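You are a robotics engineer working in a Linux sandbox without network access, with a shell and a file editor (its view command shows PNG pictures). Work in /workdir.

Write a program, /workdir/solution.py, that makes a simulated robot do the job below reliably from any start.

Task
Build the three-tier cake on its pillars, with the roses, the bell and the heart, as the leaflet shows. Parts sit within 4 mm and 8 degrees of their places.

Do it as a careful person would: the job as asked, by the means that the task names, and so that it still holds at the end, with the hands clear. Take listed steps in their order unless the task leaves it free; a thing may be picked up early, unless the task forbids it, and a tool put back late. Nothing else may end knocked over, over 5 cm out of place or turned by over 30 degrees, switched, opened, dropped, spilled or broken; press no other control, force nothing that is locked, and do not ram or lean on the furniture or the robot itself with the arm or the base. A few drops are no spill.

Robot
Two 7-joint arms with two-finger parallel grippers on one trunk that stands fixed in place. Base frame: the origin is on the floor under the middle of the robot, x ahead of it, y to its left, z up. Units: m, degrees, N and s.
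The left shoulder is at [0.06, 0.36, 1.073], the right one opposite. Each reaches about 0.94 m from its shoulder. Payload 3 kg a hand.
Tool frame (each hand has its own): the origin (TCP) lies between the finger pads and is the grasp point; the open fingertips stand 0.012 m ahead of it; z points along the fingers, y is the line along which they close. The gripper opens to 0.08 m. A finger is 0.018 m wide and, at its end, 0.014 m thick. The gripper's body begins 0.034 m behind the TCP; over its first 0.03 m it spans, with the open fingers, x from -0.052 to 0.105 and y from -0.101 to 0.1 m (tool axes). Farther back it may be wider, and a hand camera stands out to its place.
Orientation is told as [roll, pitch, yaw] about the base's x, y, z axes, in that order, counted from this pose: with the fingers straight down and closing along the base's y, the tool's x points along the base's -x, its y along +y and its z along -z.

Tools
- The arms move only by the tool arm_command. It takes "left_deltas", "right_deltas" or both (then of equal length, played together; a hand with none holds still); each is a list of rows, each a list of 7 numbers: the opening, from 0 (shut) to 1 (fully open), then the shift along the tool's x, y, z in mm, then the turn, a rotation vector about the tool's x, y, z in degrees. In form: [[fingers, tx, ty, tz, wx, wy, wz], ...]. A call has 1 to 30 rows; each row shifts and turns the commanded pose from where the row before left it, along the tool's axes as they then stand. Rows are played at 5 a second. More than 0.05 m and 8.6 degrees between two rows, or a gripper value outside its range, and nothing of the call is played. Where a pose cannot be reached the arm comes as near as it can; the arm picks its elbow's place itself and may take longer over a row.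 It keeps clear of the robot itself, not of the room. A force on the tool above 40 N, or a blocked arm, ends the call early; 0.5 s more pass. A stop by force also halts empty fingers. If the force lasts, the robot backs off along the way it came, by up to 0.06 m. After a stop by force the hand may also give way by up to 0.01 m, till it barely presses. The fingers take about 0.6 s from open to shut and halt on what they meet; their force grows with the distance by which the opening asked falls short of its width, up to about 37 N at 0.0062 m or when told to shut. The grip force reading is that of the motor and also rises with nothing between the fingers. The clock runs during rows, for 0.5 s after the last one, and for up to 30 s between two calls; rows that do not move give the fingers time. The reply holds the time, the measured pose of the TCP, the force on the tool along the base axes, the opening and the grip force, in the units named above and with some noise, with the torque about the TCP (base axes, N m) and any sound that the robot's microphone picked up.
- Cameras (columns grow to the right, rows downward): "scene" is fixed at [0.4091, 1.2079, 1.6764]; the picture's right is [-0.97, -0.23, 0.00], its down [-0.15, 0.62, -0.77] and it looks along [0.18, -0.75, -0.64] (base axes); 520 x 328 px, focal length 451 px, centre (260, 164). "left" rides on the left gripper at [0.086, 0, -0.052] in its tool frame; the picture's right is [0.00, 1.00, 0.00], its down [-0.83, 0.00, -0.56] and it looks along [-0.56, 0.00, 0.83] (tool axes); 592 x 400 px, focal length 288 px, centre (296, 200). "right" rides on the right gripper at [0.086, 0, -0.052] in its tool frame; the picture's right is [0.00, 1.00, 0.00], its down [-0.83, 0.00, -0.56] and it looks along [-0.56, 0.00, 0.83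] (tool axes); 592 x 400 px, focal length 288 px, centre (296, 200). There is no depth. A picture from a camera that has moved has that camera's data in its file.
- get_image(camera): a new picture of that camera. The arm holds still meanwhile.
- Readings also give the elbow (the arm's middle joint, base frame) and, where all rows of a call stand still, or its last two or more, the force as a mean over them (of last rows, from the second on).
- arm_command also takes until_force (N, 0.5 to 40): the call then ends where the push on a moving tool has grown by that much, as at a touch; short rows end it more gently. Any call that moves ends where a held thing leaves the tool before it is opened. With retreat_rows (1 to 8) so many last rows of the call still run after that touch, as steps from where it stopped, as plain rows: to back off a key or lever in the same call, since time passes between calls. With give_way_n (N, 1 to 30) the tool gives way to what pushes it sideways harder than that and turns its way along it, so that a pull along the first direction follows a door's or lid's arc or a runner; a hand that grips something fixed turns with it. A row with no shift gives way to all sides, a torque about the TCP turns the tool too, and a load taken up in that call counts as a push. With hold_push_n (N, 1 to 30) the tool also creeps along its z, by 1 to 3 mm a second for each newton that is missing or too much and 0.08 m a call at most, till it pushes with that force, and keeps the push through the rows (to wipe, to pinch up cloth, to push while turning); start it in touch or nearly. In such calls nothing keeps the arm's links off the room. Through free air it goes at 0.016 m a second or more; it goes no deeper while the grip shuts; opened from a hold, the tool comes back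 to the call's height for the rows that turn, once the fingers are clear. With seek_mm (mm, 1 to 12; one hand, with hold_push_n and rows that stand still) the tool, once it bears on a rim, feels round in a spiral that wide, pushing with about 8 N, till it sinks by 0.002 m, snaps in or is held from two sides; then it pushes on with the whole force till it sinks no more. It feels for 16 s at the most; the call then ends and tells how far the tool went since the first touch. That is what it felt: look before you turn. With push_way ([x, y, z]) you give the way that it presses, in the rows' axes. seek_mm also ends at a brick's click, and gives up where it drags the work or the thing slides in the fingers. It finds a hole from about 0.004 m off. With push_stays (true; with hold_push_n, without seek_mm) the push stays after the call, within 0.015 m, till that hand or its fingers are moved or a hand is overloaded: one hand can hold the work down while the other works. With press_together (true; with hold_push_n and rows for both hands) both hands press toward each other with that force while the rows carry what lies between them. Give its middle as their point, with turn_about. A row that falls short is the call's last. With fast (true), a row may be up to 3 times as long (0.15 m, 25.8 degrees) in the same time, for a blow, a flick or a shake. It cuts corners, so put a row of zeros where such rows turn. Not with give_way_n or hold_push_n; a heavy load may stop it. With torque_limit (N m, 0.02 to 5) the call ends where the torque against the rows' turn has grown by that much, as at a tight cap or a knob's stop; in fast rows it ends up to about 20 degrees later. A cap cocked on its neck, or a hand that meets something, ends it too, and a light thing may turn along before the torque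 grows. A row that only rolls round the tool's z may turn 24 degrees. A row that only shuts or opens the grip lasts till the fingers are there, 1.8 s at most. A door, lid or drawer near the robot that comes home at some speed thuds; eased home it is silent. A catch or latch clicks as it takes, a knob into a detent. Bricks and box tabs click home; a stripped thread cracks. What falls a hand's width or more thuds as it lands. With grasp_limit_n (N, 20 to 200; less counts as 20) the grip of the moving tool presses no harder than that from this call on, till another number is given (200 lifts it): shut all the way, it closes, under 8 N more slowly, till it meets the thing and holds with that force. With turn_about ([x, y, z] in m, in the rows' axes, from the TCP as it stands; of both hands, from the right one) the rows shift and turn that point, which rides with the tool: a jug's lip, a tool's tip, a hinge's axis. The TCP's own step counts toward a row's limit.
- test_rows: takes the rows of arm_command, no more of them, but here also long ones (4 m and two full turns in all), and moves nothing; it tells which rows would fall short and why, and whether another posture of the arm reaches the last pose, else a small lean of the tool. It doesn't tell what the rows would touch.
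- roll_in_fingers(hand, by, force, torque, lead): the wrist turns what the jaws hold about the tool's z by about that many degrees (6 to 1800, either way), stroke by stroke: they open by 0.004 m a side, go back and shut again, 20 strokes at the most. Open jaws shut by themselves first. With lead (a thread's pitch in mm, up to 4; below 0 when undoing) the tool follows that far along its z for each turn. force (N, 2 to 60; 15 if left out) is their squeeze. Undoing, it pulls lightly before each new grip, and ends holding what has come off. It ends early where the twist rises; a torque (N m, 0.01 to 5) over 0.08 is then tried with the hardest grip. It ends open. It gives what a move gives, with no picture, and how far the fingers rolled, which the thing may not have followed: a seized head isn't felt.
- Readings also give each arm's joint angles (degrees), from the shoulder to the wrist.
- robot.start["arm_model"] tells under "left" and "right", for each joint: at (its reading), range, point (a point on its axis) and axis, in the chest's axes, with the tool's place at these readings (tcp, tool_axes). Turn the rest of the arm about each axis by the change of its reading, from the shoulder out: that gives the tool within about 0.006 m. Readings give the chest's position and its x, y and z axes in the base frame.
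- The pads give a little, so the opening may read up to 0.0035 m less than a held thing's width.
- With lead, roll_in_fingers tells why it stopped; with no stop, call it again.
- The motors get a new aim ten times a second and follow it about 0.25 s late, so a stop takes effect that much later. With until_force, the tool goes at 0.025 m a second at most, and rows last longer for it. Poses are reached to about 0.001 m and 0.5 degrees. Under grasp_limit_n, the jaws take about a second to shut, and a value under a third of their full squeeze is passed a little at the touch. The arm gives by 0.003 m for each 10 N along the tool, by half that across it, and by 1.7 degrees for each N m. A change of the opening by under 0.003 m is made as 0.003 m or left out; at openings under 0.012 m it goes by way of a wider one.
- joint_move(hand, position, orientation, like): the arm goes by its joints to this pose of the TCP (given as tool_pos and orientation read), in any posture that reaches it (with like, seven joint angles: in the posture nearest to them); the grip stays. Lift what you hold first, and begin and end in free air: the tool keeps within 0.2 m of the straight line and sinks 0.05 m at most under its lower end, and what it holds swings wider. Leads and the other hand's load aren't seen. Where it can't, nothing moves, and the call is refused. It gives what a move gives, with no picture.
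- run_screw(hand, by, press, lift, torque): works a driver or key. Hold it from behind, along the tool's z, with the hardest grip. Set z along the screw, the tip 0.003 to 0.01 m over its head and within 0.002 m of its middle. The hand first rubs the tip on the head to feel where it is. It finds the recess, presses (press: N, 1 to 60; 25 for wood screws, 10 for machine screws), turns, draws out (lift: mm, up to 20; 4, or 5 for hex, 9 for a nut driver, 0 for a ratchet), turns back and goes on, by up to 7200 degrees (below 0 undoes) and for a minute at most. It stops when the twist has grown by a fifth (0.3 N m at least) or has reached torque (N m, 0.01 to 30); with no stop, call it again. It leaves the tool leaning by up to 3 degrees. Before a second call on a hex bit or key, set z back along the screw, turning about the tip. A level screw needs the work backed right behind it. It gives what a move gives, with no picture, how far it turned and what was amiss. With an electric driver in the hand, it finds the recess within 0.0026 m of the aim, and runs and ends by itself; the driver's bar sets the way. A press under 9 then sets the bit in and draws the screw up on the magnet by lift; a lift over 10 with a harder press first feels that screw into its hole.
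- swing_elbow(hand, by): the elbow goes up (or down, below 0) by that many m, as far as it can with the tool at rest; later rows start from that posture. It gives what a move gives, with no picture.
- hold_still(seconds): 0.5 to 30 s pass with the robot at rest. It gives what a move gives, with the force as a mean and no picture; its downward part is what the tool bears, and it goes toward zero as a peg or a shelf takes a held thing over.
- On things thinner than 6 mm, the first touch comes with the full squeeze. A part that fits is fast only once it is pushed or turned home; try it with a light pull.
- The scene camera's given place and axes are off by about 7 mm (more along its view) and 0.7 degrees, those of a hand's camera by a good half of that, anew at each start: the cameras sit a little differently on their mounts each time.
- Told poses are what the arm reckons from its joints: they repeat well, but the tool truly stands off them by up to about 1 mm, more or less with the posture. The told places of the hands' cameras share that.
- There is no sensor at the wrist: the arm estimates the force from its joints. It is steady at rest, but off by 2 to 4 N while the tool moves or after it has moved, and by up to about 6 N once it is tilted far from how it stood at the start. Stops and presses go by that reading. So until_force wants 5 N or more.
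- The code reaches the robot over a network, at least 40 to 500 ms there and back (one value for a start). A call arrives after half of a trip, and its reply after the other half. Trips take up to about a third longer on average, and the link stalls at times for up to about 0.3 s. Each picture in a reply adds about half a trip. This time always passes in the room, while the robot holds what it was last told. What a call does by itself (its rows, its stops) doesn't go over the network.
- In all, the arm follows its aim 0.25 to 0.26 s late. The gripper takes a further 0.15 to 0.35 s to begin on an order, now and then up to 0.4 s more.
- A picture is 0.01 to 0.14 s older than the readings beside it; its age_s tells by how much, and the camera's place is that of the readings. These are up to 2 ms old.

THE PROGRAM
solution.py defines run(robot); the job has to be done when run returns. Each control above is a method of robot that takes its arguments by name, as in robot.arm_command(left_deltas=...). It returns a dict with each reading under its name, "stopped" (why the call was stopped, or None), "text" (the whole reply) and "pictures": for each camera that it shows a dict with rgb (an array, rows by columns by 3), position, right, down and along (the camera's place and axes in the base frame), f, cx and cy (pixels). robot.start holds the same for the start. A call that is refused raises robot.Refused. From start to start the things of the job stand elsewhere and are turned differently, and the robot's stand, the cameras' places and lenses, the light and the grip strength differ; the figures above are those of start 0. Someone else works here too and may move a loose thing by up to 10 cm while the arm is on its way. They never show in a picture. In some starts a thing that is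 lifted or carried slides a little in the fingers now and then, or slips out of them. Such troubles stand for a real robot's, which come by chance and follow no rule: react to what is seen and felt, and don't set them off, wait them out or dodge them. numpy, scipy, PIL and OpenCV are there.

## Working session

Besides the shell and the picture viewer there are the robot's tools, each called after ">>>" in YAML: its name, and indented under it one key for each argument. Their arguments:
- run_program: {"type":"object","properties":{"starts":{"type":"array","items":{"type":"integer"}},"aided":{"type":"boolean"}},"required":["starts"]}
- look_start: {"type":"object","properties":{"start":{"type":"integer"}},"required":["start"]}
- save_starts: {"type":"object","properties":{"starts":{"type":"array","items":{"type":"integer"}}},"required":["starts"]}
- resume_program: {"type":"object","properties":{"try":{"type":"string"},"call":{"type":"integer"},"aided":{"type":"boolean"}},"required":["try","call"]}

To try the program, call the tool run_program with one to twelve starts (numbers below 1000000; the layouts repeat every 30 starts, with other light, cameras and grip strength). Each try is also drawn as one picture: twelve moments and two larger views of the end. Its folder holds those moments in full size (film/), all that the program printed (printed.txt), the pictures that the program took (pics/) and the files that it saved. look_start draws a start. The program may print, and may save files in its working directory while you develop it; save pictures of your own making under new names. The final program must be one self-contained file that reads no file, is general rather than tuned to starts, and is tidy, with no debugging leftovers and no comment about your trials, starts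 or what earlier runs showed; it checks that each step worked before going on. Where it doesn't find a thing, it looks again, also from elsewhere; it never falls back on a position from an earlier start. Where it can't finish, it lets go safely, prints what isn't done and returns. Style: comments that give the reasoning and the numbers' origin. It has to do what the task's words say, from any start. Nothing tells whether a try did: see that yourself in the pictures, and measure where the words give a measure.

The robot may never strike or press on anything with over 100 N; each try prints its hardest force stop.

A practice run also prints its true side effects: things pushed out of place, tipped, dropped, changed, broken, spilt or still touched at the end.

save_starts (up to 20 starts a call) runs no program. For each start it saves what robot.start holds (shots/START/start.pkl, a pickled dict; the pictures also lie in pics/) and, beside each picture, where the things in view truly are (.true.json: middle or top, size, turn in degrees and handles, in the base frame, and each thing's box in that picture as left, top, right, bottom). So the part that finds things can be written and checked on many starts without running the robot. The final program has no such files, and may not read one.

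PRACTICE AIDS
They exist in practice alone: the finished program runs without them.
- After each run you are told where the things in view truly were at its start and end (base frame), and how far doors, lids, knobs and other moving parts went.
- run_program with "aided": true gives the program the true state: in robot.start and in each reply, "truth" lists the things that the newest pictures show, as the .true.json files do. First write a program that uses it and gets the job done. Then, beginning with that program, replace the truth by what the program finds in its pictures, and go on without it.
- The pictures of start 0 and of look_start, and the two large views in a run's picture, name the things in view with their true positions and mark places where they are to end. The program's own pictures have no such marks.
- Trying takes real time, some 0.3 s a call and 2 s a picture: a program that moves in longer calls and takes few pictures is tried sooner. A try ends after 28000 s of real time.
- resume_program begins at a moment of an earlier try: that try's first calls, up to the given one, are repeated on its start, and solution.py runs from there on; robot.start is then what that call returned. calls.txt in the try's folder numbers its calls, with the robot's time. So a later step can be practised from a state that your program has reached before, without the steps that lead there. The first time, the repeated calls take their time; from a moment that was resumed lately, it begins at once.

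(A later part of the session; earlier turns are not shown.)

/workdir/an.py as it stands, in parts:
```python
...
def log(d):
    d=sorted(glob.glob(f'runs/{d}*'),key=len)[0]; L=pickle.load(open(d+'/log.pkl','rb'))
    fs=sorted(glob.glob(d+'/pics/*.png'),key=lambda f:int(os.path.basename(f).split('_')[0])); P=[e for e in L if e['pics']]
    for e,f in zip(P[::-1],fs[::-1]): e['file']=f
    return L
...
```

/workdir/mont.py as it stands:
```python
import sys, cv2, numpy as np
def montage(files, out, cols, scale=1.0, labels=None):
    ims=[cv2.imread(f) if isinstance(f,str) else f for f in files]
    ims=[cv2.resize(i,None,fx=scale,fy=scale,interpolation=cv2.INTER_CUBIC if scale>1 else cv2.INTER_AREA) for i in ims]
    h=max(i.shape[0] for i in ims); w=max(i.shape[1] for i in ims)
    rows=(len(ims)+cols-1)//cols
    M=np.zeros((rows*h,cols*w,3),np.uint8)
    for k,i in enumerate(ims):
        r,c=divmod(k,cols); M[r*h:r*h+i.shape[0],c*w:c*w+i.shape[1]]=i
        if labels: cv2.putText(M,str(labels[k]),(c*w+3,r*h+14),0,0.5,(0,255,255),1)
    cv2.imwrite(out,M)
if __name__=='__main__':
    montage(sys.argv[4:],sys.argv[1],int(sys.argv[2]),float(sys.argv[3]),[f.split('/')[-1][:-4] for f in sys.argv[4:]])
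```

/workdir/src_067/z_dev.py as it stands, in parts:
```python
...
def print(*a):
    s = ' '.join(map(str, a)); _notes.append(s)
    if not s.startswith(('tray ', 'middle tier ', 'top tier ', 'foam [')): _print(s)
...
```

```bash
cd /workdir; cat src/d_job.py
```

```text
# ---------------------------------------------------------------- the job

class Job:
    def __init__(self, robot):
        self.robot = robot
        self.left, self.right = Hand(robot, 'left'), Hand(robot, 'right')
        self.mount = np.zeros(7)
        self.table = 0.74        # a usual height to begin the search with; survey() measures it
        self.edge = None
        self.cake = None         # the top of the highest tier that is in its place
        self.holes = BOTTOM_HOLES
        self.off_axis = np.zeros(3)    # of the middle tier, against the bottom one
        self.foam = self.foam_home = None
        self.twists = {}         # of the roses by which the foam was drawn, against the foam
        self.tray = self.tray_home = None
        self.waiting = [(part, slot) for part in PARTS for slot in part.slots]    # in the foam
        self.built = []          # round things on the cake: (place on it, height of the top, radius)
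        self.hole_radius = 0.003    # of the top tier's hole
        self.hanging = 0.012     # how far the fingers, or the part in them, reach below the TCP

    # ---- looking ----

    def look(self):
        return View(self.robot.get_image(camera='left')['pictures']['left'], self.mount)

    def way_over(self, point, axes):
        """Poses that take the left hand there over everything on the table."""
        left = self.left
        tallest = self.cake.at[2] + LONG_PILLAR.top - LONG_PILLAR.depth if self.cake else 0
        height = max(tallest + 0.02 + self.hanging, point[2]) if flat(point - left.at) > 0.01 else point[2]
        poses = [(at_height(left.at, height), left.axes)] if left.at[2] < height - 0.005 else []
        yaws = yaw_of(left.axes), yaw_of(axes)
        if np.ptp(yaws) > 150:    # the short way round might lead past the wrist's stop
            poses.append((at_height((left.at + point) / 2, height), upright(np.mean(yaws))))
        if point[2] < height:
            poses.append((at_height(point, height), axes))
        return poses + [(point, axes)]

    def park(self):
        """Takes the left hand into free air, and its arm back into its first posture."""
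        left, pose = self.left, (LEFT_PARK, upright(0))
        # A stretched arm can't rise all the way; from where it gets to, it goes straight home.
        for way in (self.way_over(*pose), [pose]):
            left.play(left.rows(way, 0.04))
            if left.at[2] > LEFT_PARK[2] - 0.05:
                left.swing(pose, left.first_posture)
                return
        raise Trouble('the left hand did not get into free air')

    def travel(self, point, axes):
        """The arm picks its own posture and may drift to a joint's stop; then it starts afresh."""
        try:
            self.left.move(*self.way_over(point, axes))
        except Slipped:
            raise
        except Trouble:
            self.park()
            self.left.move(*self.way_over(point, axes))

    def locate(self, name, near, offset, find):
        """Finds a thing from `offset` in its own frame; failing that, from higher up and aside."""
        detours = [(-0.06, 0, 0.1), (-0.08, 0.15, 0.14), (-0.08, -0.15, 0.14), (-0.16, 0, 0.14)]
        detour = None
        for _ in range(9):
            point = near(*offset) + (detour or 0.0)
            self.travel(within_reach(at_height(point, min(point[2], 1.15))), upright(wrapped(near.yaw, 180)))
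            place = find(self.look(), near)
            if place is None:
                if not detours:
                    break
                detour = detours.pop(0)
            elif detour is None and flat(place.at - near.at) < 0.03:
                return place
            else:
                near, detour = place, None
        raise Trouble(f'the {name} was not found')

    def locate_tier(self, name, near, pattern, doubt=0.0):
        def find(view, near):
            match = match_tier(view, pattern, near, 0.3, 5, doubt=doubt)
            return match and match.place
        return self.locate(name, near, (0, 0, 0.12), find)

    def check_cake(self):
        """Finds the cake again. Roses tell its place less exactly than the bare holes did before."""
        def find(view, near):
            match = match_tier(view, self.holes, near, 0.3, 4, roses=True)
            return match and match.place
        if self.holes is TOP_HOLES:
            cake = self.locate_top(self.cake)
        else:
            cake = self.locate('cake', self.cake, (-0.025, 0, 0.16), find)
        if flat(cake.at - self.cake.at) > 0.002 or abs(cake.yaw - self.cake.yaw) > 2:
            self.cake = cake

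    def locate_foam(self):
        def find(view, near):
            match = match_foam(view, near, 0.3)
            return match and match.place
        self.foam = self.locate('foam', self.foam, (-0.06, 0, 0.15), find)

    def locate_tray(self):
        self.tray = self.locate('tray', self.tray, (-0.1, 0, 0.27),
                                lambda view, near: find_tray(view, near, 0.11, 30))

    def survey(self):
        """Finds the bottom tier, and uses its holes to learn how the left camera really sits."""
        self.right.move((RIGHT_PARK, upright(0)))
        doubt = 0.024    # in height: the table's and, until it is calibrated, the camera's
        guess = Place(at_height(self.left.at + [0.1, 0, 0], self.table + BOTTOM_HEIGHT), 0)
        self.cake = self.locate_tier('bottom tier', guess, BOTTOM_HOLES, doubt)
        for _ in range(3):
            sightings = []
            # Turns about two different axes tell the camera's shift from its tilt.
            for yaw, lean, distance in ((0, -8, 0.1), (70, 0, 0.11), (50, 28, 0.1), (0, 30, 0.15),
                                        (-50, 28, 0.1), (-80, 0, 0.11), (0, 0, 0.17)):
                axes = upright(yaw, lean)
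                self.left.move((self.cake.at - distance * axes[:, 2], axes))
                view = self.look()
                match = match_tier(view, BOTTOM_HOLES, self.cake, 0.2, 5, doubt=doubt)
                if match:
                    sightings.append((view, match))
            if len(sightings) >= 5:
                mount, cake, error = calibrate(sightings, self.cake)
                if error < 1.5:
                    break
            self.cake = self.locate_tier('bottom tier', self.cake, BOTTOM_HOLES, doubt)
        else:
            raise Trouble('the camera could not be calibrated')
        self.mount, self.cake, self.table = mount, cake, cake.at[2] - BOTTOM_HEIGHT

        for ahead in (0.2, 0.3, 0.4):
            spot = at_height(cake.at - [ahead + 0.05, 0, 0], self.table)
            self.travel(spot + [0.03, 0, 0.2], upright(0, -30))
            self.edge = find_table_edge(self.look(), spot)
            if self.edge:
                break
        else:
            raise Trouble("the table's edge was not found")

        self.built = [((0, 0), self.table + BOARD_HEIGHT, BOARD_RADIUS), ((0, 0), cake.at[2], BOTTOM_RADIUS)]
        # The foam and the tray are looked for on either side of the cake.
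        self.tray = Place(at_height(cake.at + [0, 0.32, 0], self.table + TRAY_RIM), 0)
        self.foam = Place(at_height(cake.at - [0, 0.3, 0], self.table + FOAM_HEIGHT), 0)
        self.locate_foam()
        self.foam_home = self.foam

    # ---- the foam ----

    def draw_foam_near(self):
        """Draws the foam by a front rose until the left hand reaches all that stands in it."""
        left = self.left
        for _ in range(3):
            start = self.foam
            if reach(start(*LONG_PILLAR.slots[-1])) < LEANING_REACH:
                return
            slot, shift = plan_foam_drag(start, self.cake.at, self.edge)
            held = self.grasp(LARGE_ROSE, slot, 0, lean_for(start, slot, 0))
            if held:
                left.slide([(left.at + shift, left.axes)], 0.008)
                self.foam = Place(start.at + shift, start.yaw)
            self.let_go(LARGE_ROSE)
            self.locate_foam()
            if held:
                self.twists[slot] = self.twists.get(slot, 0) + start.yaw - self.foam.yaw
        raise Trouble('the foam could not be drawn near enough')

    def put_foam_back(self):
        """Pushes the foam home with both open fingers, which hold its turn."""
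        left, home = self.left, self.foam_home
        left.opening = FULL_OPENING
        self.park()
        for tries_left in (4, 3, 2, 1, 0):
            self.locate_foam()
            start = self.foam
            if flat(start.at - home.at) < 0.043 and abs(start.yaw - home.yaw) < 20:
                return
            if not tries_left:
                raise Trouble('the foam is not back in its place')
            way = plan_foam_push(start, home)
            # The line of the push should pass between the fingers and through the foam's middle.
            ahead, aside, _ = start.local(way[-1].at)
            behind = (-FOAM_HALF[0] - 0.009, np.clip(-FOAM_HALF[0] * aside / ahead, -0.04, 0.04), -0.001)
            self.travel(start(*behind) - 0.012 * heading(start.yaw) + 0.03 * UP, upright(start.yaw))
            if left.feel((left.at - 0.03 * UP, left.axes), 0.005):
                # Rising by 3 mm on the way, the fingers ease the foam's front over the table's edge.
                rises = np.linspace(0, 0.003, len(way))
                left.slide([(place(*behind) + rise * UP, upright(place.yaw)) for place, rise in zip(way, rises)], 0.005)
                left.shift(-0.01 * heading(way[-1].yaw))
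                self.foam = way[-1]

    # ---- the small parts ----

    def grasp(self, part, slot, turn, lean):
        """Grips the part in the foam, unless that has been moved; says whether the fingers hold it."""
        left = self.left
        point, axes = self.foam(*slot, part.grip - FOAM_DEPTH), upright(self.foam.yaw + turn, lean)
        left.opening = part.width + 0.018
        height = self.foam.at[2] + LONG_PILLAR.top - FOAM_DEPTH + 0.035
        left.move((at_height(left.at, height), axes), (at_height(point, height), axes))
        marks = foam_marks(self.look(), self.foam(*slot), 0.12)
        return not have_moved(marks, self.foam.points(SLOTS)) and self.shut_on(part, point, axes)

    def shut_on(self, part, point, axes):
        """Comes down on a part that stands and shuts the fingers; says whether they hold it."""
        left = self.left
        left.move((point + UP * (part.top - part.grip + 0.02), axes))
        if not left.feel((point, axes), 0.005):
            return False
        if not left.is_at((point, axes), 0.0008):
            left.move((point, axes))
        left.pinch(part.width)
        return self.holds(part)

    def holds(self, part):
        return abs(self.left.width - part.width) < 0.004

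    def let_go(self, part):
        """Opens just enough to clear the part, but not its neighbours, and rises off it."""
        self.left.grip(part.width + 0.008)
        self.hanging = 0.012
        self.left.shift(UP * (part.top - part.grip + 0.03), step=0.015)

    def take(self, part, slot, turn, lean):
        """Lifts the part out of the foam. Returns where its tip is in the tool's frame."""
        left, misses = self.left, 0
        for _ in range(8):
            self.locate_foam()
            if self.grasp(part, slot, turn, lean):
                self.hanging = part.grip + 0.015
                left.play(left.rows([(left.at + UP * (FOAM_DEPTH + HOVER), left.axes)], 0.008))
                # However the part leans, its tip has risen straight out of the hole. Measuring that
                # hole as the one in the cake will be measured cancels the camera's errors.
                view = self.look()
                holes = find_holes(view, self.foam(*slot), 0.01)
                tip = at_height(holes[0] if len(holes) else self.foam(*slot), left.at[2] - part.grip)
                off = find_tip(view, tip, part.hole, 0.002)
                slid = -off[2]
                if self.holds(part) and slid < 0.004:
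                    return left.axes.T @ (tip + off - left.at)
                print(f'The {part.name} has slipped at the lift and is taken again.')
                if self.holds(part):    # by its very top: it goes back for a new grip
                    left.feel((left.at - UP * (HOVER + FOAM_DEPTH - slid - 0.003), left.axes), 0.002, 5)
            else:
                misses += 1
            self.let_go(part)
            if misses == 3:
                raise Slipped(f'the {part.name} is not in its slot')
        raise Trouble(f'the {part.name} could not be taken')

    def enter(self, part, mouth, axes):
        """Feels the tip into a hole, at whose mouth it is with the hand at `mouth`; says if it is in.

        At 5 mm a second the late stop adds 4 N at most. A tip may only have glanced off the rim, and
        a joint's friction may pass for a touch, so a stop counts once the next push gains little.
        A stem that leans in the fingers would bind further down, so the last part of the way is
        left to its weight; the fingertips stay 3 mm over the icing.
        """
        left = self.left
        left.settle((mouth + 0.006 * UP, axes))
        deep = (mouth - UP * min(0.018, part.grip - 0.015), axes)
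        for push in range(4):
            before = left.at[2]
            if not left.play(left.rows([deep], 0.001), until_force=5) or (push and before - left.at[2] < 0.003):
                break
        return left.at[2] < mouth[2] - 0.012

    def stands_in(self, part, mouth, depth):
        """A rose that is in its hole shows its head over it; any other part hides the hole."""
        for _ in range(2):
            view = self.look()
            if part in (LARGE_ROSE, SMALL_ROSE):
                if any(flat(rose[:3] - mouth) < 0.006 for rose in find_roses(view, mouth - UP * depth, 0.03)):
                    return True
            elif not len(find_holes(view, mouth, 0.008)):
                return True
            self.left.shift([-0.02, 0, 0.04])
        return False

    def insert(self, part, tip, hole, turn, lean, in_foam=False):
        """Stands the held part, whose tip is at `tip` in the tool's frame, in a hole of the cake or the foam."""
        left = self.left
        # The pointed tips find a hole from 1.5 mm off. One camera can't tell a tip that is further
        # ahead from one that is higher, so after a miss the hole is felt for in that direction first.
        nudges = [(0, 0), (0, 0), (1, 0), (-1, 0), (2, 0), (-2, 0), (0, 1), (0, -1), (3, 0), (-3, 0)]
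        # The pads keep a tip from going sideways; it is far aside only in a part that was regripped.
        pattern, depth, aside, find_again = (SLOTS, FOAM_DEPTH, 0.006, self.locate_foam) if in_foam else \
            (self.holes, part.depth, 0.0012, self.check_cake)
        for nudge in nudges:
            bed = self.foam if in_foam else self.cake
            axes = upright(bed.yaw + turn, lean)
            self.travel(bed(*hole, HOVER) - axes @ tip, axes)
            view = self.look()
            if left.is_empty():
< truncated lines 295-527 >
... and slides it to `goal`, keeping clear of the cake."""
        def pinch(tray, lift=0.0):
            # While the middle tier is there, the wall is free only near its right end, and the
            # hand leans to lift its camera over the cake. Fingertips are 6 mm down the wall.
            axes = upright(tray.yaw + hand_turn, -25 * beside_middle)
            return tray(0.0013 - TRAY_HALF[0], -0.1045 * beside_middle, 0.0065 + lift), axes

        def on_the_way(share):
            # A tray that is turned lags in the pinch, so it gets more room in the middle of its way.
            # There its front is also raised a little, lest the hand press it onto the table.
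            middle = np.sin(np.pi * share)
            room = 0.01 + 0.0005 * abs(goal.yaw - self.tray.yaw) * middle
            return pinch(clear_of_cake(self.tray.towards(goal, share), self.cake.at, room), 0.0015 * middle)

        left = self.left
        for _ in range(4):
            left.opening = 0.026
            self.travel(*pinch(self.tray, 0.025))
            if left.feel(pinch(self.tray), 0.005):
                left.grip(0, grasp_limit_n=200)
                if 0.001 < left.width < 0.006:
                    left.slide([on_the_way(share) for share in np.linspace(0, 1, 17)[1:]], 0.012)
                    self.tray = goal
                left.grip(0.026)
            left.shift(0.03 * UP)
            self.locate_tray()
            if flat(self.tray.at - goal.at) < slack and abs(self.tray.yaw - goal.yaw) < 330 * slack:
                return
        raise Trouble('the tray could not be moved')

    def bring_tray(self, yaw, hand_turn, beside_middle=False):
        """Brings the tray as near to the right arm as the table's edge and the cake allow."""
        self.locate_tray()
        self.tray_home = self.tray_home or self.tray
        spot = Place([self.edge + OVERHANG_MARGIN, self.cake.at[1], self.tray.at[2]], yaw)
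        self.move_tray(clear_of_cake(spot, self.cake.at), hand_turn, beside_middle)

    def put_tray_back(self):
        """Turns the tray back first, away from the cake, and then pushes it straight home."""
        home = Place(self.tray_home.at + [0, 0.01, 0], self.tray_home.yaw)
        self.park()
        self.locate_tray()
        self.move_tray(Place([self.tray.at[0], *home.at[1:]], home.yaw), 90, slack=0.03)
        self.move_tray(home, 90, slack=0.025)

    # ---- the upper tiers ----

    def sight_top_hole(self, feet):
        """The camera's place and the top tier's one hole, as it appears at the expected height."""
        view = self.look()
        holes = find_holes(view, feet(z=TOP.height), 0.025)
        if len(holes) != 1:
            raise Trouble(f'the {TOP.name} is not where it should be')
        return view.at, holes[0]

    def sight_tier(self, tier, feet):
        """The middle of the top of a tier whose feet are expected at `feet`, and the place of its feet.

        The top tier's hole gives its distance by its size, but neither its turn nor its tilt.
        """
        if tier is TOP:
            camera, hole = self.sight_top_hole(feet)
            top = camera + (hole[:3] - camera) * self.hole_radius / hole[4]
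            return top, Place(hole[:3] - tier.height * UP, feet.yaw)
        view = self.look()
        match = match_tier(view, MIDDLE_HOLES, feet.raised(tier.height), 0.08, 2)
        if not match:
            raise Trouble(f'the {tier.name} is not where it should be')
        top, axis = tier_in_space(view, match)
        return top.at, Place(top.at - tier.height * axis, top.yaw)

    def locate_on_tray(self, tier):
        near = Place(at_height(self.tray(*tier.on_tray), self.table + RISER + tier.height), self.tray.yaw)
        if tier is MIDDLE:
            top = self.locate_tier(tier.name, near, MIDDLE_HOLES)
        else:
            top = self.locate_top(near)
        return Place(top(z=-tier.height), top.yaw)

    def locate_top(self, near):
        def find(view, near):
            holes = find_holes(view, near.at, 0.04)
            return Place(holes[0, :3], near.yaw) if len(holes) == 1 else None
        return self.locate(TOP.name, near, (0.02, 0, 0.07), find)

    def take_up(self, cradle, feet):
        """Slides the fingers under the tier and lifts it off its riser. Returns where it stood."""
        tier, inside = cradle.tier, np.array(cradle.tier.inside)
        cradle.go(0.03, at=feet(z=-0.002))
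        cradle.go(0.02, back=0.025)
        for tries_left in (2, 1, 0):
            _, seen = self.sight_tier(tier, feet)
            feet = Place(at_height(seen.at, feet.at[2]), seen.yaw)
            cradle.go(0.006, at=feet(z=-0.002), yaw=feet.yaw, back=0)
            cradle.go(0.002, trim=True, inside=inside)
            _, before = self.sight_tier(tier, feet)
            cradle.go(0.003, at=feet(z=0.009))
            _, after = self.sight_tier(tier, cradle.feet())
            lean = after.at - before.at
            if flat(lean) < 0.0014 or tier is MIDDLE or not tries_left:
                break
            # The top tier has little rim to spare. It leans toward a finger that is not in far enough.
            cradle.go(0.003, at=feet(z=-0.002))
            cradle.go(0.003, inside=(-0.001, -0.001))
            inside[np.argmin([lean @ heading(feet.yaw + turn) for turn in cradle.turns])] += 0.0012
        # Clear of the riser, the fingers go in fully.
        cradle.go(0.006, trim=True, at=feet(z=0.02), pitch=cradle.low_pitch())
        cradle.go(0.002, inside=(Cradle.SNUG, Cradle.SNUG))
        cradle.go(0.012, trim=True, at=feet(z=0.07), pitch=(tier.carrying, tier.carrying))
        if self.sight_tier(tier, cradle.feet())[0][2] < feet.at[2] + tier.height + 0.035:
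            raise Trouble(f'the {tier.name} was not lifted')
        if tier is TOP:    # its height is known now, which tells how large its hole looks in this light
            self.hole_radius = self.sight_top_hole(cradle.feet())[1][4]
        return feet

    def set_down(self, cradle, seat):
        """Lowers the tier's sockets onto the pegs and draws the fingers out from under it."""
        tier, hover = cradle.tier, PEG + 0.003
        # The right fingers are over roses and stay above them. The left ones, between roses, go on
        # down, so the tier drops onto the pegs on their side first.
        over_roses = cradle.depth() - tier.room + 0.0003
        for x, y, yaw in ((0, 0, 0), (0, 0, 2.5), (0, 0, -2.5), (0.002, 0, 0), (-0.002, 0, 0),
                          (0, 0.002, 0), (0, -0.002, 0), (0, 0, 5), (0, 0, -5)):
            cradle.go(0.004, at=at_height(cradle.hold.at, seat.at[2] + hover), rise=(0, 0))
            for _ in range(3):
                _, seen = self.sight_tier(tier, cradle.feet())
                off, turn = at_height(seat(x, y) - seen.at, 0), seat.yaw + yaw - seen.yaw
                if flat(off) < 0.0006 and abs(turn) < 0.7:
                    break
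                cradle.go(0.002, at=cradle.hold.at + off, yaw=cradle.hold.yaw + turn)
            cradle.go(0.0015, rise=(over_roses - hover, over_roses - hover))
            cradle.go(0.0015, rise=(-0.0005 - hover, over_roses - hover))
            cradle.go(0.002, inside=(-0.003, -0.01))
            top, _ = self.sight_tier(tier, seat)
            if top[2] < seat.at[2] + tier.height + PEG / 2 and flat(top - seat.at) < 0.005:
                return
            cradle.go(0.002, rise=(-0.002 - hover, over_roses - 0.001 - hover))
            cradle.go(0.002, inside=(Cradle.SNUG, Cradle.SNUG))
        raise Trouble(f'the {tier.name} did not go onto its pillars')

    def centre(self, cradle, seat):
        """On their way out the right fingers drag the tier to the end of its 2 mm of play. Their
        ends push its plate back to the middle, while the left camera watches from above."""
        tier, way = cradle.tier, heading(cradle.hold.yaw + cradle.turns[1])
        ahead, _, up = spin('y', tier.carrying) @ ([0.012, 0, 0] - Cradle.CORNER[::-1])
        cradle.go(0.006, back=0.025)
        cradle.go(0.02, at=seat.at, rise=(0.09, PLATE - up), inside=(-0.02, -ahead - 0.007), back=0)
        depth = -0.001
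        for _ in range(4):
            _, feet = self.sight_tier(tier, seat)
            short = (seat.at - feet.at) @ way
            if short < 0.0007:
                break
            if cradle.hold.inside[1] > -ahead - 0.006:
                depth = min(depth + short, 0.002)
            cradle.go(0.0015, inside=(-0.02, depth - ahead))
        cradle.go(0.006, inside=(-0.02, -ahead - 0.015))
        # On its pegs a tier is 2 mm off at most; with its sockets beside them, 8 mm or more.
        if flat(self.sight_tier(tier, seat)[1].at - seat.at) > 0.0055:
            raise Trouble(f'the {tier.name} stands beside its pegs')

    def abandon(self, cradle, feet, height):
        """Carries a tier that still lies on the fingers back to its riser, and draws them out."""
        tier = cradle.tier
        if min(cradle.hold.inside) > 0:
            if cradle.hold.at[2] > feet.at[2] + 0.02:
                if cradle.hold.at[2] < height - 0.005:
                    cradle.go(0.004, at=at_height(cradle.hold.at, height), rise=(0, 0))
                cradle.go(0.012, at=at_height(feet.at, height), yaw=feet.yaw)
                cradle.go(0.012, at=feet(z=0.02), pitch=cradle.low_pitch())
                cradle.go(0.002, inside=tier.inside)
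            cradle.go(0.003, at=feet(z=-0.002), pitch=tier.pitch)
        cradle.go(0.006, back=0.04)

    def withdraw(self):
        """Takes both hands away from a tier, the right one first, back along its fingers."""
        left, right = self.left, self.right
        right.shift(-0.13 * right.axes[:, 2])
        right.play(right.rows([(right.at + 0.06 * UP, right.axes)], 0.04))    # as far as the left arm lets it
        right.swing((RIGHT_READY, upright(0)), right.first_posture)
        right.move((RIGHT_PARK, upright(0)))
        over = at_height(left.at, max(left.at[2] + 0.04, self.cake.at[2] + 0.05))
        left.move((over, left.axes), (over - [0.05, 0, 0], upright(60)))
        self.park()

    def reach_for(self, tier, turns, postures):
        """Brings both hands over the tier on the tray. Returns them and the place of its feet."""
        feet = self.locate_on_tray(tier)
        cradle = Cradle((self.left, self.right), tier, turns,
                        Hold(feet(z=0.08), feet.yaw, tier.pitch, (-0.001, -0.001), (0, 0), 0.08))
        self.left.opening = self.right.opening = FULL_OPENING
        self.travel(at_height(cradle.aims[0][0], 1.0), upright(feet.yaw + turns[0] + 180))
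        self.left.swing(cradle.aims[0], postures[0])
        self.right.move((RIGHT_READY, upright(0)))
        self.right.swing(cradle.aims[1], postures[1])
        return cradle, feet

    def is_still_there(self, tier, feet):
        try:
            return flat(self.sight_tier(tier, feet)[1].at - feet.at) < 0.015
        except Trouble:
            return False

    def set_tier(self, tier, tray_yaw, hand_turn, turns, postures):
        for _ in range(3):
            self.bring_tray(tray_yaw, hand_turn, beside_middle=tier is MIDDLE)
            self.check_cake()
            cradle, feet = self.reach_for(tier, turns, postures)
            if self.is_still_there(tier, feet):
                break
            self.withdraw()
        else:
            raise Trouble(f'the {tier.name} does not stay where it is')
        seat = self.cake.raised(tier.storey)
        high = seat(z=PEG + 0.03)
        try:
            feet = self.take_up(cradle, feet)
            cradle.go(0.012, trim=True, at=at_height(cradle.hold.at, high[2]))
            cradle.go(0.012, trim=True, at=high, yaw=seat.yaw)
            self.set_down(cradle, seat)
        except Trouble:
            self.abandon(cradle, feet, high[2])
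            self.withdraw()
            raise
        self.cake = seat.raised(tier.height)
        self.built += [((0, 0), seat.at[2] + FEET + PLATE, tier.plate), ((0, 0), self.cake.at[2], tier.plate - LEDGE)]
        try:
            # The two storeys' play should not add up, so the top tier makes up for half the middle one's.
            self.centre(cradle, Place(seat.at - self.off_axis / 2, seat.yaw))
        finally:
            self.withdraw()

    def set_middle_tier(self):
        self.set_tier(MIDDLE, 35, 90, (-98, 42), ([-41, 30, 9, 134, 72, 48, 22], [29, 80, 40, 66, -60, 9, -180]))
        seat, self.holes = self.cake, MIDDLE_HOLES
        self.cake = self.locate_tier(MIDDLE.name, seat, self.holes)
        if flat(self.cake.at - seat.at) < 0.004:    # any more, and the whole cake has been moved
            self.off_axis = at_height(self.cake.at - seat.at, 0)

    def set_top_tier(self):
        # The right wrist's stop lets it point 66 degrees to the left. Less than 155 degrees between
        # the hands, and their nearest fingertips would meet under so small a plate.
        turn = min(65, 66 - self.cake.yaw)
        self.set_tier(TOP, 15 - turn, -90, (turn - 155, turn),
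                      ([-12, 49, -5, 94, 40, 80, 25], [55, 76, -2, 51, -72, 18, -91]))
        self.holes = TOP_HOLES
        self.cake = self.locate_top(self.cake)

    # ---- the whole ----

    def give_up(self):
        """Lowers what the left hand still holds onto the bare table, lets it go and clears the table."""
        left = self.left
        if left.opening == 0:
            if not left.is_empty() and self.hanging > 0.012:
                self.travel(self.bare_spot() + UP * (self.hanging + 0.01), upright(0))
                left.feel((self.bare_spot() + 0.016 * UP, left.axes), 0.002, 5)
            left.grip(left.width + 0.012)
        self.hanging = 0.012
        self.park()

    def steps(self):
        return [
            ('finding the bottom tier', self.survey),
            ('drawing the foam nearer', self.draw_foam_near),
            ('the bell', lambda: self.set_part(BELL, BELL.slots[0], (0, 0))),
            ('the large roses', lambda: self.set_roses(LARGE_ROSE)),
            ('the long pillars', self.set_long_pillars),
            ('the middle tier', self.set_middle_tier),
            ('the small roses', lambda: self.set_roses(SMALL_ROSE)),
            ('the short pillars', self.set_short_pillars),
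            ('the top tier', self.set_top_tier),
            ('the heart', lambda: self.set_part(HEART, HEART.slots[0], (0, 0), -90)),
            ('putting the tray back', self.put_tray_back),
            ('putting the foam back', self.put_foam_back),
            ('taking the hand away', self.park),
        ]


def run(robot):
    job = Job(robot)
    steps = job.steps()
    try:
        while steps:
            steps[0][1]()
            steps.pop(0)
        print('The cake is built.')
    except Exception as trouble:    # whatever it was, the hands have to end safe
        print(f'Stopped: {trouble}. Not done: ' + ', '.join(name for name, _ in steps))
        with suppress(Trouble, robot.Refused):
            job.give_up()
```

```bash
cd /workdir; sed -n 290,530p src/d_job.py
```

```text
            bed = self.foam if in_foam else self.cake
            axes = upright(bed.yaw + turn, lean)
            self.travel(bed(*hole, HOVER) - axes @ tip, axes)
            view = self.look()
            if left.is_empty():
                raise Slipped(f'the {part.name} has slipped out')
            holes = find_holes(view, bed(*hole), 0.014)
            if not len(holes) or have_moved(find_holes(view, bed.at, pattern[:, 0].max() + 0.01), bed.points(pattern)):
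                find_again()
                continue
            off = find_tip(view, left.at + left.axes @ tip, part.hole, aside)
            mouth = holes[0, :3] - axes @ (tip + 0.002 * np.array([*nudge, 0])) - off
            left.move((at_height(mouth, left.at[2]), axes))
            if self.enter(part, mouth, axes):
                self.let_go(part)
                if not self.stands_in(part, holes[0, :3], depth):
                    raise Slipped(f'the {part.name} is not in its hole')
                return
            print(f'The {part.name} has missed its hole and is aimed again.')
            left.shift(0.015 * UP, step=0.006)
        raise Trouble(f'the {part.name} did not go into its hole')

    def has_fallen_in(self, part, bed, hole, depth, turn, lean):
        """Whether a lost part has dropped straight into this hole: it must be seen and felt there."""
        point, axes = bed(*hole, max(part.grip - depth, 0.015)), upright(bed.yaw + turn, lean)
        over = point + UP * (part.top - part.grip + 0.03)
        self.left.opening, self.hanging = part.width + 0.018, 0.012
        self.travel(over, axes)
        if not self.stands_in(part, bed(*hole), depth):
            return False
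        self.travel(over, axes)
        felt = self.shut_on(part, point, axes)
        self.let_go(part)
        return felt

    def set_part(self, part, slot, hole, turn=0):
        """Takes a part from its slot to its hole. The hand is turned by `turn` against both."""
        self.waiting.remove((part, slot))
        lost_at = None
        for _ in range(5):
            lean = max(lean_for(self.foam, slot, turn), lean_for(self.cake, hole, turn))
            try:
                if lost_at is not None:
                    if self.has_fallen_in(part, self.cake, hole, part.depth, turn, lean):
                        break
                    if not self.has_fallen_in(part, self.foam, slot, FOAM_DEPTH, turn, lean):
                        self.fetch(part, lost_at, slot, turn, lean)
                    lost_at = None
                tip = self.take(part, slot, turn + self.twists.get(slot, 0), lean)
                try:
                    self.insert(part, tip, hole, turn, lean)
                    break
                except Slipped:
                    raise
                except Trouble as trouble:
                    print(f'It goes back for a new grip: {trouble}.')
                    self.insert(part, tip, slot, turn, lean, in_foam=True)
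            except Slipped as slip:
                print(f'It is looked for: {slip}.')
                lost_at = self.left.at
        else:
            raise Trouble(f'the {part.name} could not be set')
        self.built.append((hole, self.cake.at[2] + part.top - part.depth, part.width / 2))

    def set_roses(self, part):
        # A rose is not quite round. Turned by 15 degrees the pads lie flat on it, so it can't roll.
        for slot, hole in zip(part.slots, self.holes[4:8, :2]):
            self.set_part(part, slot, hole, -15)

    def set_long_pillars(self):
        # Far holes first, so the camera never hangs over a pillar; and the pillar nearest to the
        # cake first, as the hand's body reaches over the cake while taking it. For the farthest
        # pillars the hand turns, so that it leans straight away from the shoulder.
        for slot, hole, turn in zip(LONG_PILLAR.slots, self.holes[:4, :2], (0, 0, -30, -30)):
            self.set_part(LONG_PILLAR, slot, hole, turn)

    def set_short_pillars(self):
        # Only along its diagonal is there room for the fingers between the small roses. Turned to
        # the right, the hand's body points at the cake, so then it takes the pillars far from it.
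        # Turned to the left it gains little by leaning, so for a hole far away it stays straight.
        for index, hole, turn in zip((3, 0, 1, 2), self.holes[:4, :2], (-45, 45, 45, -45)):
            too_far = turn > 0 and lean_for(self.cake, hole, turn) > 12
            self.set_part(SHORT_PILLAR, SHORT_PILLAR.slots[index], hole, 0 if too_far else turn)

    # ---- a part that has fallen ----

    def blocks(self):
        """What is known to stand about: the wide things that a part may lie on, and the small parts."""
        posts = [Block(Place(at_height(self.cake(*place), top), 0), 0, radius) for place, top, radius in self.built]
        wide = [Block(Place([self.edge + 1, 0, self.table], 0), 1, 0), Block(self.foam, FOAM_HALF, 0),
                Block(self.tray.raised(RISER + MIDDLE.height - TRAY_RIM), TRAY_HALF, 0)]
        small = [Block(Place(self.foam(*slot, part.top - FOAM_DEPTH), self.foam.yaw),
                       (0, OUTLINE[part.name][:, 1].max() - part.width / 2), part.width / 2)
                 for part, slot in self.waiting]
        return wide + [post for post in posts if post.radius > 0.02], \
            small + [post for post in posts if post.radius <= 0.02]

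    def sight_fallen(self, part, around, half, yaws, ruled_out):
        """Looks at a square of the table from several sides, and finds what looks most like the part."""
        views, height = [], max(self.table + 0.18, self.cake.at[2] + 0.075)
        for yaw in yaws:
            self.travel(within_reach(at_height(around - 0.04 * heading(yaw), height)), upright(yaw))
            views.append(self.look())
        wide, small = self.blocks()
        floor = Place(around, 0).points(list(product(np.arange(-half, half, 0.003), repeat=2)))
        floor[:, 2] = relief(wide, floor, 0.006)    # a head may hang over an edge
        # Beyond the hand's reach stands the leaflet, whose drawings look like the parts.
        free = (floor[:, 2] > relief(small + ruled_out, floor, 0.008)) & (reach(floor) < LEANING_REACH)
        if not free.any():
            return Fallen(around, UP, 0)
        fallen = find_fallen(part, views, floor[free])
        fallen.head[2] = max(fallen.head[2], relief(wide, fallen.head) + 0.0045)    # the heart lies lowest
        return fallen

    def search(self, part, around, ruled_out):
        """Looks for a lying part about a point, then all round the cake. Each find is judged again
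        from other sides."""
        finds = []
        with suppress(Trouble):    # the part may hide the cake's marks
            self.check_cake()
        for middle in (around, self.foam.at, self.cake(-0.1, 0.05), self.cake(0.08, -0.12)):
            guess = self.sight_fallen(part, middle, 0.15, (0, 55, -55), ruled_out)
            if guess.score > 0.9 * FAINT:
                finds.append(self.sight_fallen(part, guess.head, 0.02, (25, -25, -85, 85), ruled_out))
                if finds[-1].score > PLAIN:
                    break
        if not any(fallen.score > FAINT for fallen in finds):
            raise Trouble(f'the {part.name} was not found where the fingers can get at it')
        return max(finds, key=lambda fallen: fallen.score)

    def pick_up(self, part, fallen, pick):
        """Takes up a lying part. Returns its head and stem in the tool's frame, or None."""
        left = self.left
        left.opening = pick.width + 0.012
        self.travel(pick.at + 0.045 * UP, pick.axes)
        left.settle((pick.at + 0.03 * UP, pick.axes))
        left.feel((pick.at, pick.axes), 0.003, 5)
        left.pinch(pick.width)
        held = left.axes.T @ (fallen.head - left.at), left.axes.T @ fallen.stem
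        self.hanging = part.top
        left.play(left.rows([(left.at + 0.06 * UP, left.axes)], 0.008))
        return None if left.is_empty() else held

    def bare_spot(self):
        """A place on the table before the cake, which neither the foam nor the tray ever covers."""
        return np.array([self.edge + 0.05, self.cake.at[1] - 0.06, self.table])

    def lay_down(self, part, pick, head, stem):
        """Lays the held part on the bare table, with its stem as level as may be."""
        left, blocks = self.left, sum(self.blocks(), [])
        spot = self.bare_spot() + UP * OUTLINE[part.name][:, 1].max()
        at, axes, _ = min(clear_poses(spot, head, 0, pick.width + 0.012, blocks),
                          key=lambda pose: abs(pose[1][2] @ stem) + 60 * pose[2])
        self.travel(at + 0.03 * UP, axes)
        left.feel((at, axes), 0.003, 5)
        left.grip(pick.width + 0.012)
        self.hanging = 0.012
        left.shift(0.05 * UP, step=0.015)
        return spot

    def hold_out(self, part, head, stem):
        """Offers the held part's stem, pointing straight up, to the right hand; says if the arm can."""
        axes = frame(UP, heading(-90)) @ frame(stem, UP).T
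        self.park()
        try:
            self.left.swing((HANDOVER - UP * (OUTLINE[part.name][4, 0] - part.depth + STEM_GRIP) - axes @ head, axes),
                            [0, 0, 30, 135, 90, 55, -30])
        except Trouble:
            return False
        return True

    def regrip(self, part, lean):
        """The right hand holds the part by its stem while the left one takes it anew, from its top.

        The right hand slants down by 25 degrees. It rolls over, which points the head at the left
        one. That grips crosswise, so each pair of pads squares the part in one direction. Returns
        the tip's place in the left tool's frame, or None if the right hand did not find the stem.
        """
        left, right = self.left, self.right
        held_at = part.depth - STEM_GRIP
        stem_width = 2 * OUTLINE[part.name][0, 1]
        taking = slanted(90, 25)
        giving = taking @ spin('z', 180)
        upward = giving @ taking.T @ -UP    # from the tip to the head, after the roll
        crosswise = slanted(-90, 40) @ spin('z', 90) @ spin('y', -lean)
        grip = part.grip + 0.003    # the right hand's hold is known less exactly than the foam's
        right.opening = stem_width + 0.025
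        right.swing((HANDOVER - 0.08 * taking[:, 2], taking), [60, -5, -25, 138, 94, 46, 52])
        try:
            for deeper in (0, 0.012, -0.012):    # the part may have rolled when it was taken up
                right.grip(stem_width + 0.025)
                right.feel((HANDOVER + deeper * heading(90), taking), 0.005)
                right.pinch(stem_width)
                if not right.is_empty():
                    break
            else:
                return None
            left.grip(left.width + 0.016)
            left.shift(-0.08 * left.axes[:, 2])
            right.move((HANDOVER, taking @ spin('z', -90)), (HANDOVER, giving))
            left.opening = part.width + 0.018
            point = HANDOVER + (grip - held_at) * upward
            left.move((point + 0.08 * upward, crosswise))
            left.feel((point, crosswise), 0.005)
            left.pinch(part.width)
            return left.axes.T @ (right.at - held_at * upward - left.at)
        finally:
            right.grip(stem_width + 0.025)
            right.shift(-0.08 * right.axes[:, 2])
            right.swing((RIGHT_PARK, upright(0)), right.first_posture)
            self.park()

    def fetch(self, part, around, slot, turn, lean):
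        """Finds a part that has fallen near a point and stands it in its slot again. One that can't
        be handed over as it was taken up is first laid on the bare table."""
        missed, ruled_out = [], []
        for _ in range(8):
            self.left.grip(FULL_OPENING)
            self.hanging = 0.012
            fallen = self.search(part, around, ruled_out)
            around, pick = fallen.head, plan_pick(part, fallen, sum(self.blocks(), []), missed)
            held = pick and self.pick_up(part, fallen, pick)
            if held:
                tip = self.regrip(part, lean) if pick.handy and self.hold_out(part, *held) else None
                if tip is not None:
                    self.insert(part, tip, slot, turn, lean, in_foam=True)
                    return
                around = self.lay_down(part, pick, *held)
            elif pick and (fallen.score > PLAIN or not any(flat(old.at - around) < 0.02 for old in missed)):
                missed.append(pick)
            else:
                ruled_out.append(Block(Place(around, 0), 0, 0.01))
        raise Trouble(f'the {part.name} could not be fetched')

    # ---- the tray ----

    def move_tray(self, goal, hand_turn, beside_middle=False, slack=0.015):
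        """Pinches the tray's front wall and slides it to `goal`, keeping clear of the cake."""
        def pinch(tray, lift=0.0):
            # While the middle tier is there, the wall is free only near its right end, and the
            # hand leans to lift its camera over the cake. Fingertips are 6 mm down the wall.
```

```bash
cd /workdir; cat an.py; python3 - <<'E'
from an import *
import sys,core; sys.modules['solution']=core
L=log('068_start122')
for e in L[-75:]:
    print(e['n'],e['call'][:5],e['stack'][:4],np.round(e.get('left_tool_pos',[0]),3),np.round(e.get('left_orientation',[0])).astype(int),e.get('left_width'),np.round(e.get('left_force',[0])),(e.get('stopped') or '')[:60])
E
```

```text
import pickle,glob,os,cv2,numpy as np
from core import *
from mont import montage
np.set_printoptions(precision=4,suppress=True,linewidth=170)
def log(d):
    d=sorted(glob.glob(f'runs/{d}*'),key=len)[0]; L=pickle.load(open(d+'/log.pkl','rb'))
    fs=sorted(glob.glob(d+'/pics/*.png'),key=lambda f:int(os.path.basename(f).split('_')[0])); P=[e for e in L if e['pics']]
    for e,f in zip(P[::-1],fs[::-1]): e['file']=f
    return L
def view(e):
    c=list(e['pics'])[0]; return View(dict(e['pics'][c],rgb=cv2.imread(e['file'])[...,::-1].copy()),e['state']['mount'])
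def pics(L,*keys): return [e for e in L if e['pics'] and all(k in e['stack'] for k in keys)]
def show(es,out='v/a.png',cols=4,sc=0.7,crop=None):
    ims=[cv2.imread(e['file'])[::-1,::-1].copy() for e in es]
    if crop: ims=[i[crop[0]:crop[1],crop[2]:crop[3]].copy() for i in ims]
    montage(ims,out,cols,sc,[str(e['n']) for e in es])
def truth(e,name): return [t for t in e.get('truth',[]) if name in t['name']]
def pose(e,h): return np.array(e[h+'_tool_pos']),Rotation.from_euler('xyz',e[h+'_orientation'],degrees=True).as_matrix()@FINGERS_DOWN
def cradle_report(d,name):
    L=log(d)
    for e,f in zip(L,L[1:]):
        if 'cradle' in e and 'cradle' in f and e['stack'][0]=='go' and e['loc']['tier'].startswith(name) and truth(e,name+' cake'):
            t=truth(e,name+' cake')[0]; aims=f['cradle'][3]; o=''
            for h,a in zip(('left','right'),aims):
                p,R=pose(e,h); o+=f" {h[0]} {((p-a[0])*1000).round(1)} {np.degrees(Rotation.from_matrix(a[1].T@R).magnitude()):.1f} F{np.round(e[h+'_force']).astype(int)}"
            tier=MIDDLE if name=='middle' else TOP; rim=np.sqrt(tier.plate**2-tier.opening**2/4); a=aims[0]; z=a[1][:,2]*[1,1,0]; z/=np.linalg.norm(z)
            c=a[0]+a[1]@[0.009,0,0.012-tier.under+f['cradle'][2]]+rim*z+UP*(tier.height/2-FEET)
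            print(e['n'],((t['centre']-c)*1000).round().astype(int),t['yaw'],t['tilt'],o,'j6',round(e['right_joint angles'][5]),(e['stopped'] or '')[:30])
TN={'large rose':'large sugar','small rose':'small sugar','bell':'bell','heart':'heart','short pillar':'short pillar','long pillar':'long pillar'}
def held(e):
    p,R,w=e['hand']; part=[q for q in PARTS if q.name==e['loc']['part']][0]
    t=min(truth(e,TN[part.name]),key=lambda t:np.linalg.norm(t['centre']-p),default=None)
    if t is None or np.linalg.norm(t['centre']-p)>0.05: return None
    d=(t['centre']-(p-UP*(part.grip-part.top/2)))*1000; yaw=np.degrees(np.arctan2(-R[0,1],R[1,1]))
    return (spin('z',-yaw)@d).round().astype(int).tolist(),t['tilt']
399 arm_c ['move', 'travel', 'locate', 'locate_foam'] [ 0.541 -0.063  0.911] [0 0 1] 0.0251 [-2. -0.  0.] 
400 get_i ['look', 'locate', 'locate_foam', 'take'] [0] [0] None [0] 
401 arm_c ['move', 'grasp', 'take', 'set_part'] [ 0.658 -0.028  0.871] [ 0  0 46] 0.0351 [-2.  1.  1.] 
402 get_i ['look', 'grasp', 'take', 'set_part'] [0] [0] None [0] 
403 arm_c ['move', 'shut_on', 'grasp', 'take'] [ 0.657 -0.029  0.836] [ 0  0 46] 0.0351 [-2.  1. -0.] 
404 arm_c ['feel', 'shut_on', 'grasp', 'take'] [ 0.658 -0.029  0.802] [ 0  0 46] 0.0351 [-2. -0.  0.] 
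405 arm_c ['grip', 'pinch', 'shut_on', 'grasp'] [ 0.658 -0.029  0.802] [ 0  0 46] 0.0162 [-2. -0. -0.] 
406 arm_c ['take', 'set_part', 'set_short_pillars', 'g'] [ 0.658 -0.028  0.854] [ 0  0 46] 0.0162 [-2. -2. -1.] 
407 get_i ['look', 'take', 'set_part', 'set_short_pillars'] [0] [0] None [0] 
408 arm_c ['move', 'travel', 'insert', 'set_part'] [0.688 0.239 0.985] [ 0  0 40] 0.0162 [-1. -2. -2.] 
409 get_i ['look', 'insert', 'set_part', 'set_short_pillars'] [0] [0] None [0] 
410 arm_c ['move', 'insert', 'set_part', 'set_short_pillars'] [0.69  0.239 0.985] [ 0  0 40] 0.0162 [-1. -1. -3.] 
411 arm_c ['move', 'settle', 'enter', 'insert'] [0.69  0.239 0.957] [ 0  0 40] 0.0162 [-2.  0.  0.] 
412 arm_c ['enter', 'insert', 'set_part', 'set_short_pillars'] [0.69  0.238 0.936] [ 0  0 40] 0.0162 [-1. -1.  0.] stopped in row 24 (left hand): the force on the tool changed
413 arm_c ['enter', 'insert', 'set_part', 'set_short_pillars'] [0.691 0.239 0.934] [ 0  0 40] 0.0162 [-1. -1.  4.] 
414 arm_c ['grip', 'let_go', 'insert', 'set_part'] [0.69  0.239 0.932] [ 0  0 40] 0.0251 [-0. -1.  1.] 
415 arm_c ['move', 'shift', 'let_go', 'insert'] [0.69  0.239 0.976] [ 0  0 40] 0.0251 [-1. -0. -3.] 
416 get_i ['look', 'stands_in', 'insert', 'set_part'] [0] [0] None [0] 
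417 arm_c ['move', 'travel', 'locate', 'locate_foam'] [ 0.54  -0.062  0.91 ] [0 0 1] 0.0251 [-1. -1.  0.] 
418 get_i ['look', 'locate', 'locate_foam', 'take'] [0] [0] None [0] 
419 arm_c ['move', 'grasp', 'take', 'set_part'] [ 0.658 -0.091  0.869] [  0   0 -44] 0.0351 [-1.  0. -0.] 
420 get_i ['look', 'grasp', 'take', 'set_part'] [0] [0] None [0] 
421 arm_c ['move', 'shut_on', 'grasp', 'take'] [ 0.659 -0.09   0.836] [  0   0 -44] 0.0351 [-1. -1. -2.] 
422 arm_c ['feel', 'shut_on', 'grasp', 'take'] [ 0.658 -0.09   0.802] [  0   0 -44] 0.0351 [-3. -0.  0.] 
423 arm_c ['grip', 'pinch', 'shut_on', 'grasp'] [ 0.658 -0.09   0.802] [  0   0 -44] 0.0165 [-3. -0.  0.] 
424 arm_c ['take', 'set_part', 'set_short_pillars', 'g'] [ 0.658 -0.09   0.852] [  0   0 -44] 0.0038 [-2.  0. -1.] stopped in row 7 (left hand): the held thing left the tool; 
425 get_i ['look', 'take', 'set_part', 'set_short_pillars'] [0] [0] None [0] 
426 arm_c ['grip', 'let_go', 'take', 'set_part'] [ 0.658 -0.09   0.852] [  0   0 -44] 0.0251 [-2.  0. -1.] 
427 arm_c ['move', 'shift', 'let_go', 'take'] [ 0.658 -0.09   0.896] [  0   0 -44] 0.0251 [-2.  1. -2.] 
428 arm_c ['move', 'travel', 'locate', 'locate_foam'] [ 0.541 -0.062  0.91 ] [0 0 1] 0.0251 [-1. -0.  0.] 
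429 get_i ['look', 'locate', 'locate_foam', 'take'] [0] [0] None [0] 
430 arm_c ['move', 'grasp', 'take', 'set_part'] [ 0.658 -0.09   0.87 ] [  0   0 -44] 0.0351 [-2. -0. -1.] 
431 get_i ['look', 'grasp', 'take', 'set_part'] [0] [0] None [0] 
432 arm_c ['move', 'shut_on', 'grasp', 'take'] [ 0.658 -0.091  0.837] [  0   0 -44] 0.0351 [-2. -1. -0.] 
433 arm_c ['feel', 'shut_on', 'grasp', 'take'] [ 0.658 -0.091  0.802] [  0   0 -44] 0.0351 [-2.  0. -0.] 
434 arm_c ['grip', 'pinch', 'shut_on', 'grasp'] [ 0.658 -0.091  0.802] [  0   0 -44] 0.0165 [-2.  0. -0.] 
435 arm_c ['take', 'set_part', 'set_short_pillars', 'g'] [ 0.658 -0.09   0.852] [  0   0 -44] 0.0165 [-1.  1. -1.] 
436 get_i ['look', 'take', 'set_part', 'set_short_pillars'] [0] [0] None [0] 
437 arm_c ['move', 'travel', 'insert', 'set_part'] [0.684 0.193 0.988] [  0   0 -50] 0.0165 [-3. -1. -0.] 
438 get_i ['look', 'insert', 'set_part', 'set_short_pillars'] [0] [0] None [0] 
439 arm_c ['move', 'insert', 'set_part', 'set_short_pillars'] [0.686 0.192 0.989] [  0   0 -50] 0.0165 [-3. -1.  0.] 
440 arm_c ['move', 'settle', 'enter', 'insert'] [0.686 0.192 0.959] [  0   0 -50] 0.0165 [-0. -0.  1.] 
441 arm_c ['enter', 'insert', 'set_part', 'set_short_pillars'] [0.686 0.192 0.934] [  0   0 -50] 0.0165 [-2.  0. -1.] 
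442 arm_c ['grip', 'let_go', 'insert', 'set_part'] [0.686 0.192 0.933] [  0   0 -50] 0.0254 [-2. -0. -1.] 
443 arm_c ['move', 'shift', 'let_go', 'insert'] [0.686 0.193 0.979] [  0   0 -50] 0.0254 [-1. -1. -1.] 
444 get_i ['look', 'stands_in', 'insert', 'set_part'] [0] [0] None [0] 
445 arm_c ['move', 'travel', 'locate', 'locate_tray'] [0.492 0.379 1.02 ] [ 0  0 35] 0.0254 [-2.  0.  0.] 
446 get_i ['look', 'locate', 'locate_tray', 'bring_tray'] [0] [0] None [0] 
447 arm_c ['move', 'travel', 'move_tray', 'bring_tray'] [0.443 0.347 0.785] [  0   0 -56] 0.0254 [-2.  0. -0.] 
448 arm_c ['feel', 'move_tray', 'bring_tray', 'set_tier'] [0.443 0.347 0.765] [  0   0 -55] 0.0254 [-1.  1. -1.] stopped in row 6 (left hand): the force on the tool changed 
449 arm_c ['feel', 'move_tray', 'bring_tray', 'set_tier'] [0.443 0.347 0.764] [  0   0 -55] 0.0254 [-2. -1.  0.] stopped in row 2 (left hand): the force on the tool changed 
450 arm_c ['move', 'shift', 'move_tray', 'bring_tray'] [0.443 0.347 0.794] [  0   0 -56] 0.0254 [-2. -1. -1.] 
451 arm_c ['move', 'travel', 'locate', 'locate_tray'] [0.484 0.374 1.023] [ 0  0 35] 0.0254 [-2. -0. -1.] 
452 get_i ['look', 'locate', 'locate_tray', 'move_tray'] [0] [0] None [0] 
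453 arm_c ['move', 'travel', 'move_tray', 'bring_tray'] [0.443 0.345 0.784] [  0   0 -56] 0.0254 [-2.  0. -0.] 
454 arm_c ['feel', 'move_tray', 'bring_tray', 'set_tier'] [0.444 0.346 0.764] [  0   0 -56] 0.0254 [-0.  1.  1.] stopped in row 5 (left hand): the force on the tool changed 
455 arm_c ['feel', 'move_tray', 'bring_tray', 'set_tier'] [0.444 0.346 0.764] [  0   0 -56] 0.0254 [-2. -0.  0.] stopped in row 2 (left hand): the force on the tool changed 
456 arm_c ['move', 'shift', 'move_tray', 'bring_tray'] [0.443 0.346 0.794] [  0   0 -56] 0.0254 [-3. -1. -1.] 
457 arm_c ['move', 'travel', 'locate', 'locate_tray'] [0.483 0.373 1.022] [ 0  0 35] 0.0254 [-1.  0.  0.] 
458 get_i ['look', 'locate', 'locate_tray', 'move_tray'] [0] [0] None [0] 
459 arm_c ['move', 'travel', 'move_tray', 'bring_tray'] [0.443 0.346 0.784] [  0   0 -55] 0.0254 [-1. -0. -2.] 
460 arm_c ['feel', 'move_tray', 'bring_tray', 'set_tier'] [0.444 0.346 0.764] [  0   0 -55] 0.0254 [-3.  0.  2.] stopped in row 6 (left hand): the force on the tool changed 
461 arm_c ['feel', 'move_tray', 'bring_tray', 'set_tier'] [0.444 0.346 0.764] [  0   0 -55] 0.0254 [-1.  1. -0.] stopped in row 2 (left hand): the force on the tool changed 
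462 arm_c ['move', 'shift', 'move_tray', 'bring_tray'] [0.444 0.346 0.793] [  0   0 -55] 0.0254 [-2.  1. -2.] 
463 arm_c ['move', 'travel', 'locate', 'locate_tray'] [0.484 0.374 1.023] [ 0  0 35] 0.0254 [-2.  0. -1.] 
464 get_i ['look', 'locate', 'locate_tray', 'move_tray'] [0] [0] None [0] 
465 arm_c ['move', 'travel', 'move_tray', 'bring_tray'] [0.444 0.346 0.783] [  0   0 -55] 0.0254 [-2.  1.  2.] 
466 arm_c ['feel', 'move_tray', 'bring_tray', 'set_tier'] [0.444 0.346 0.761] [  0   0 -55] 0.0251 [-6.  2.  6.] 
467 arm_c ['grip', 'move_tray', 'bring_tray', 'set_tier'] [0.445 0.346 0.76 ] [  0   0 -55] 0.0 [-2.  1.  5.] 
468 arm_c ['grip', 'move_tray', 'bring_tray', 'set_tier'] [0.445 0.346 0.762] [  0   0 -55] 0.0257 [-4. -2.  6.] 
469 arm_c ['move', 'shift', 'move_tray', 'bring_tray'] [0.444 0.346 0.788] [  0   0 -55] 0.0259 [-0. -1. -1.] 
470 arm_c ['move', 'travel', 'locate', 'locate_tray'] [0.483 0.373 1.023] [ 0  0 35] 0.0259 [-2.  0. -2.] 
471 get_i ['look', 'locate', 'locate_tray', 'move_tray'] [0] [0] None [0] 
472 arm_c ['park', 'give_up'] [0.48 0.3  1.1 ] [0 0 0] 0.0259 [-1.  0. -0.] 
473 joint ['swing', 'park', 'give_up'] [0.48 0.3  1.1 ] [0 0 0] 0.0259 [-1. -1.  0.] 
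```

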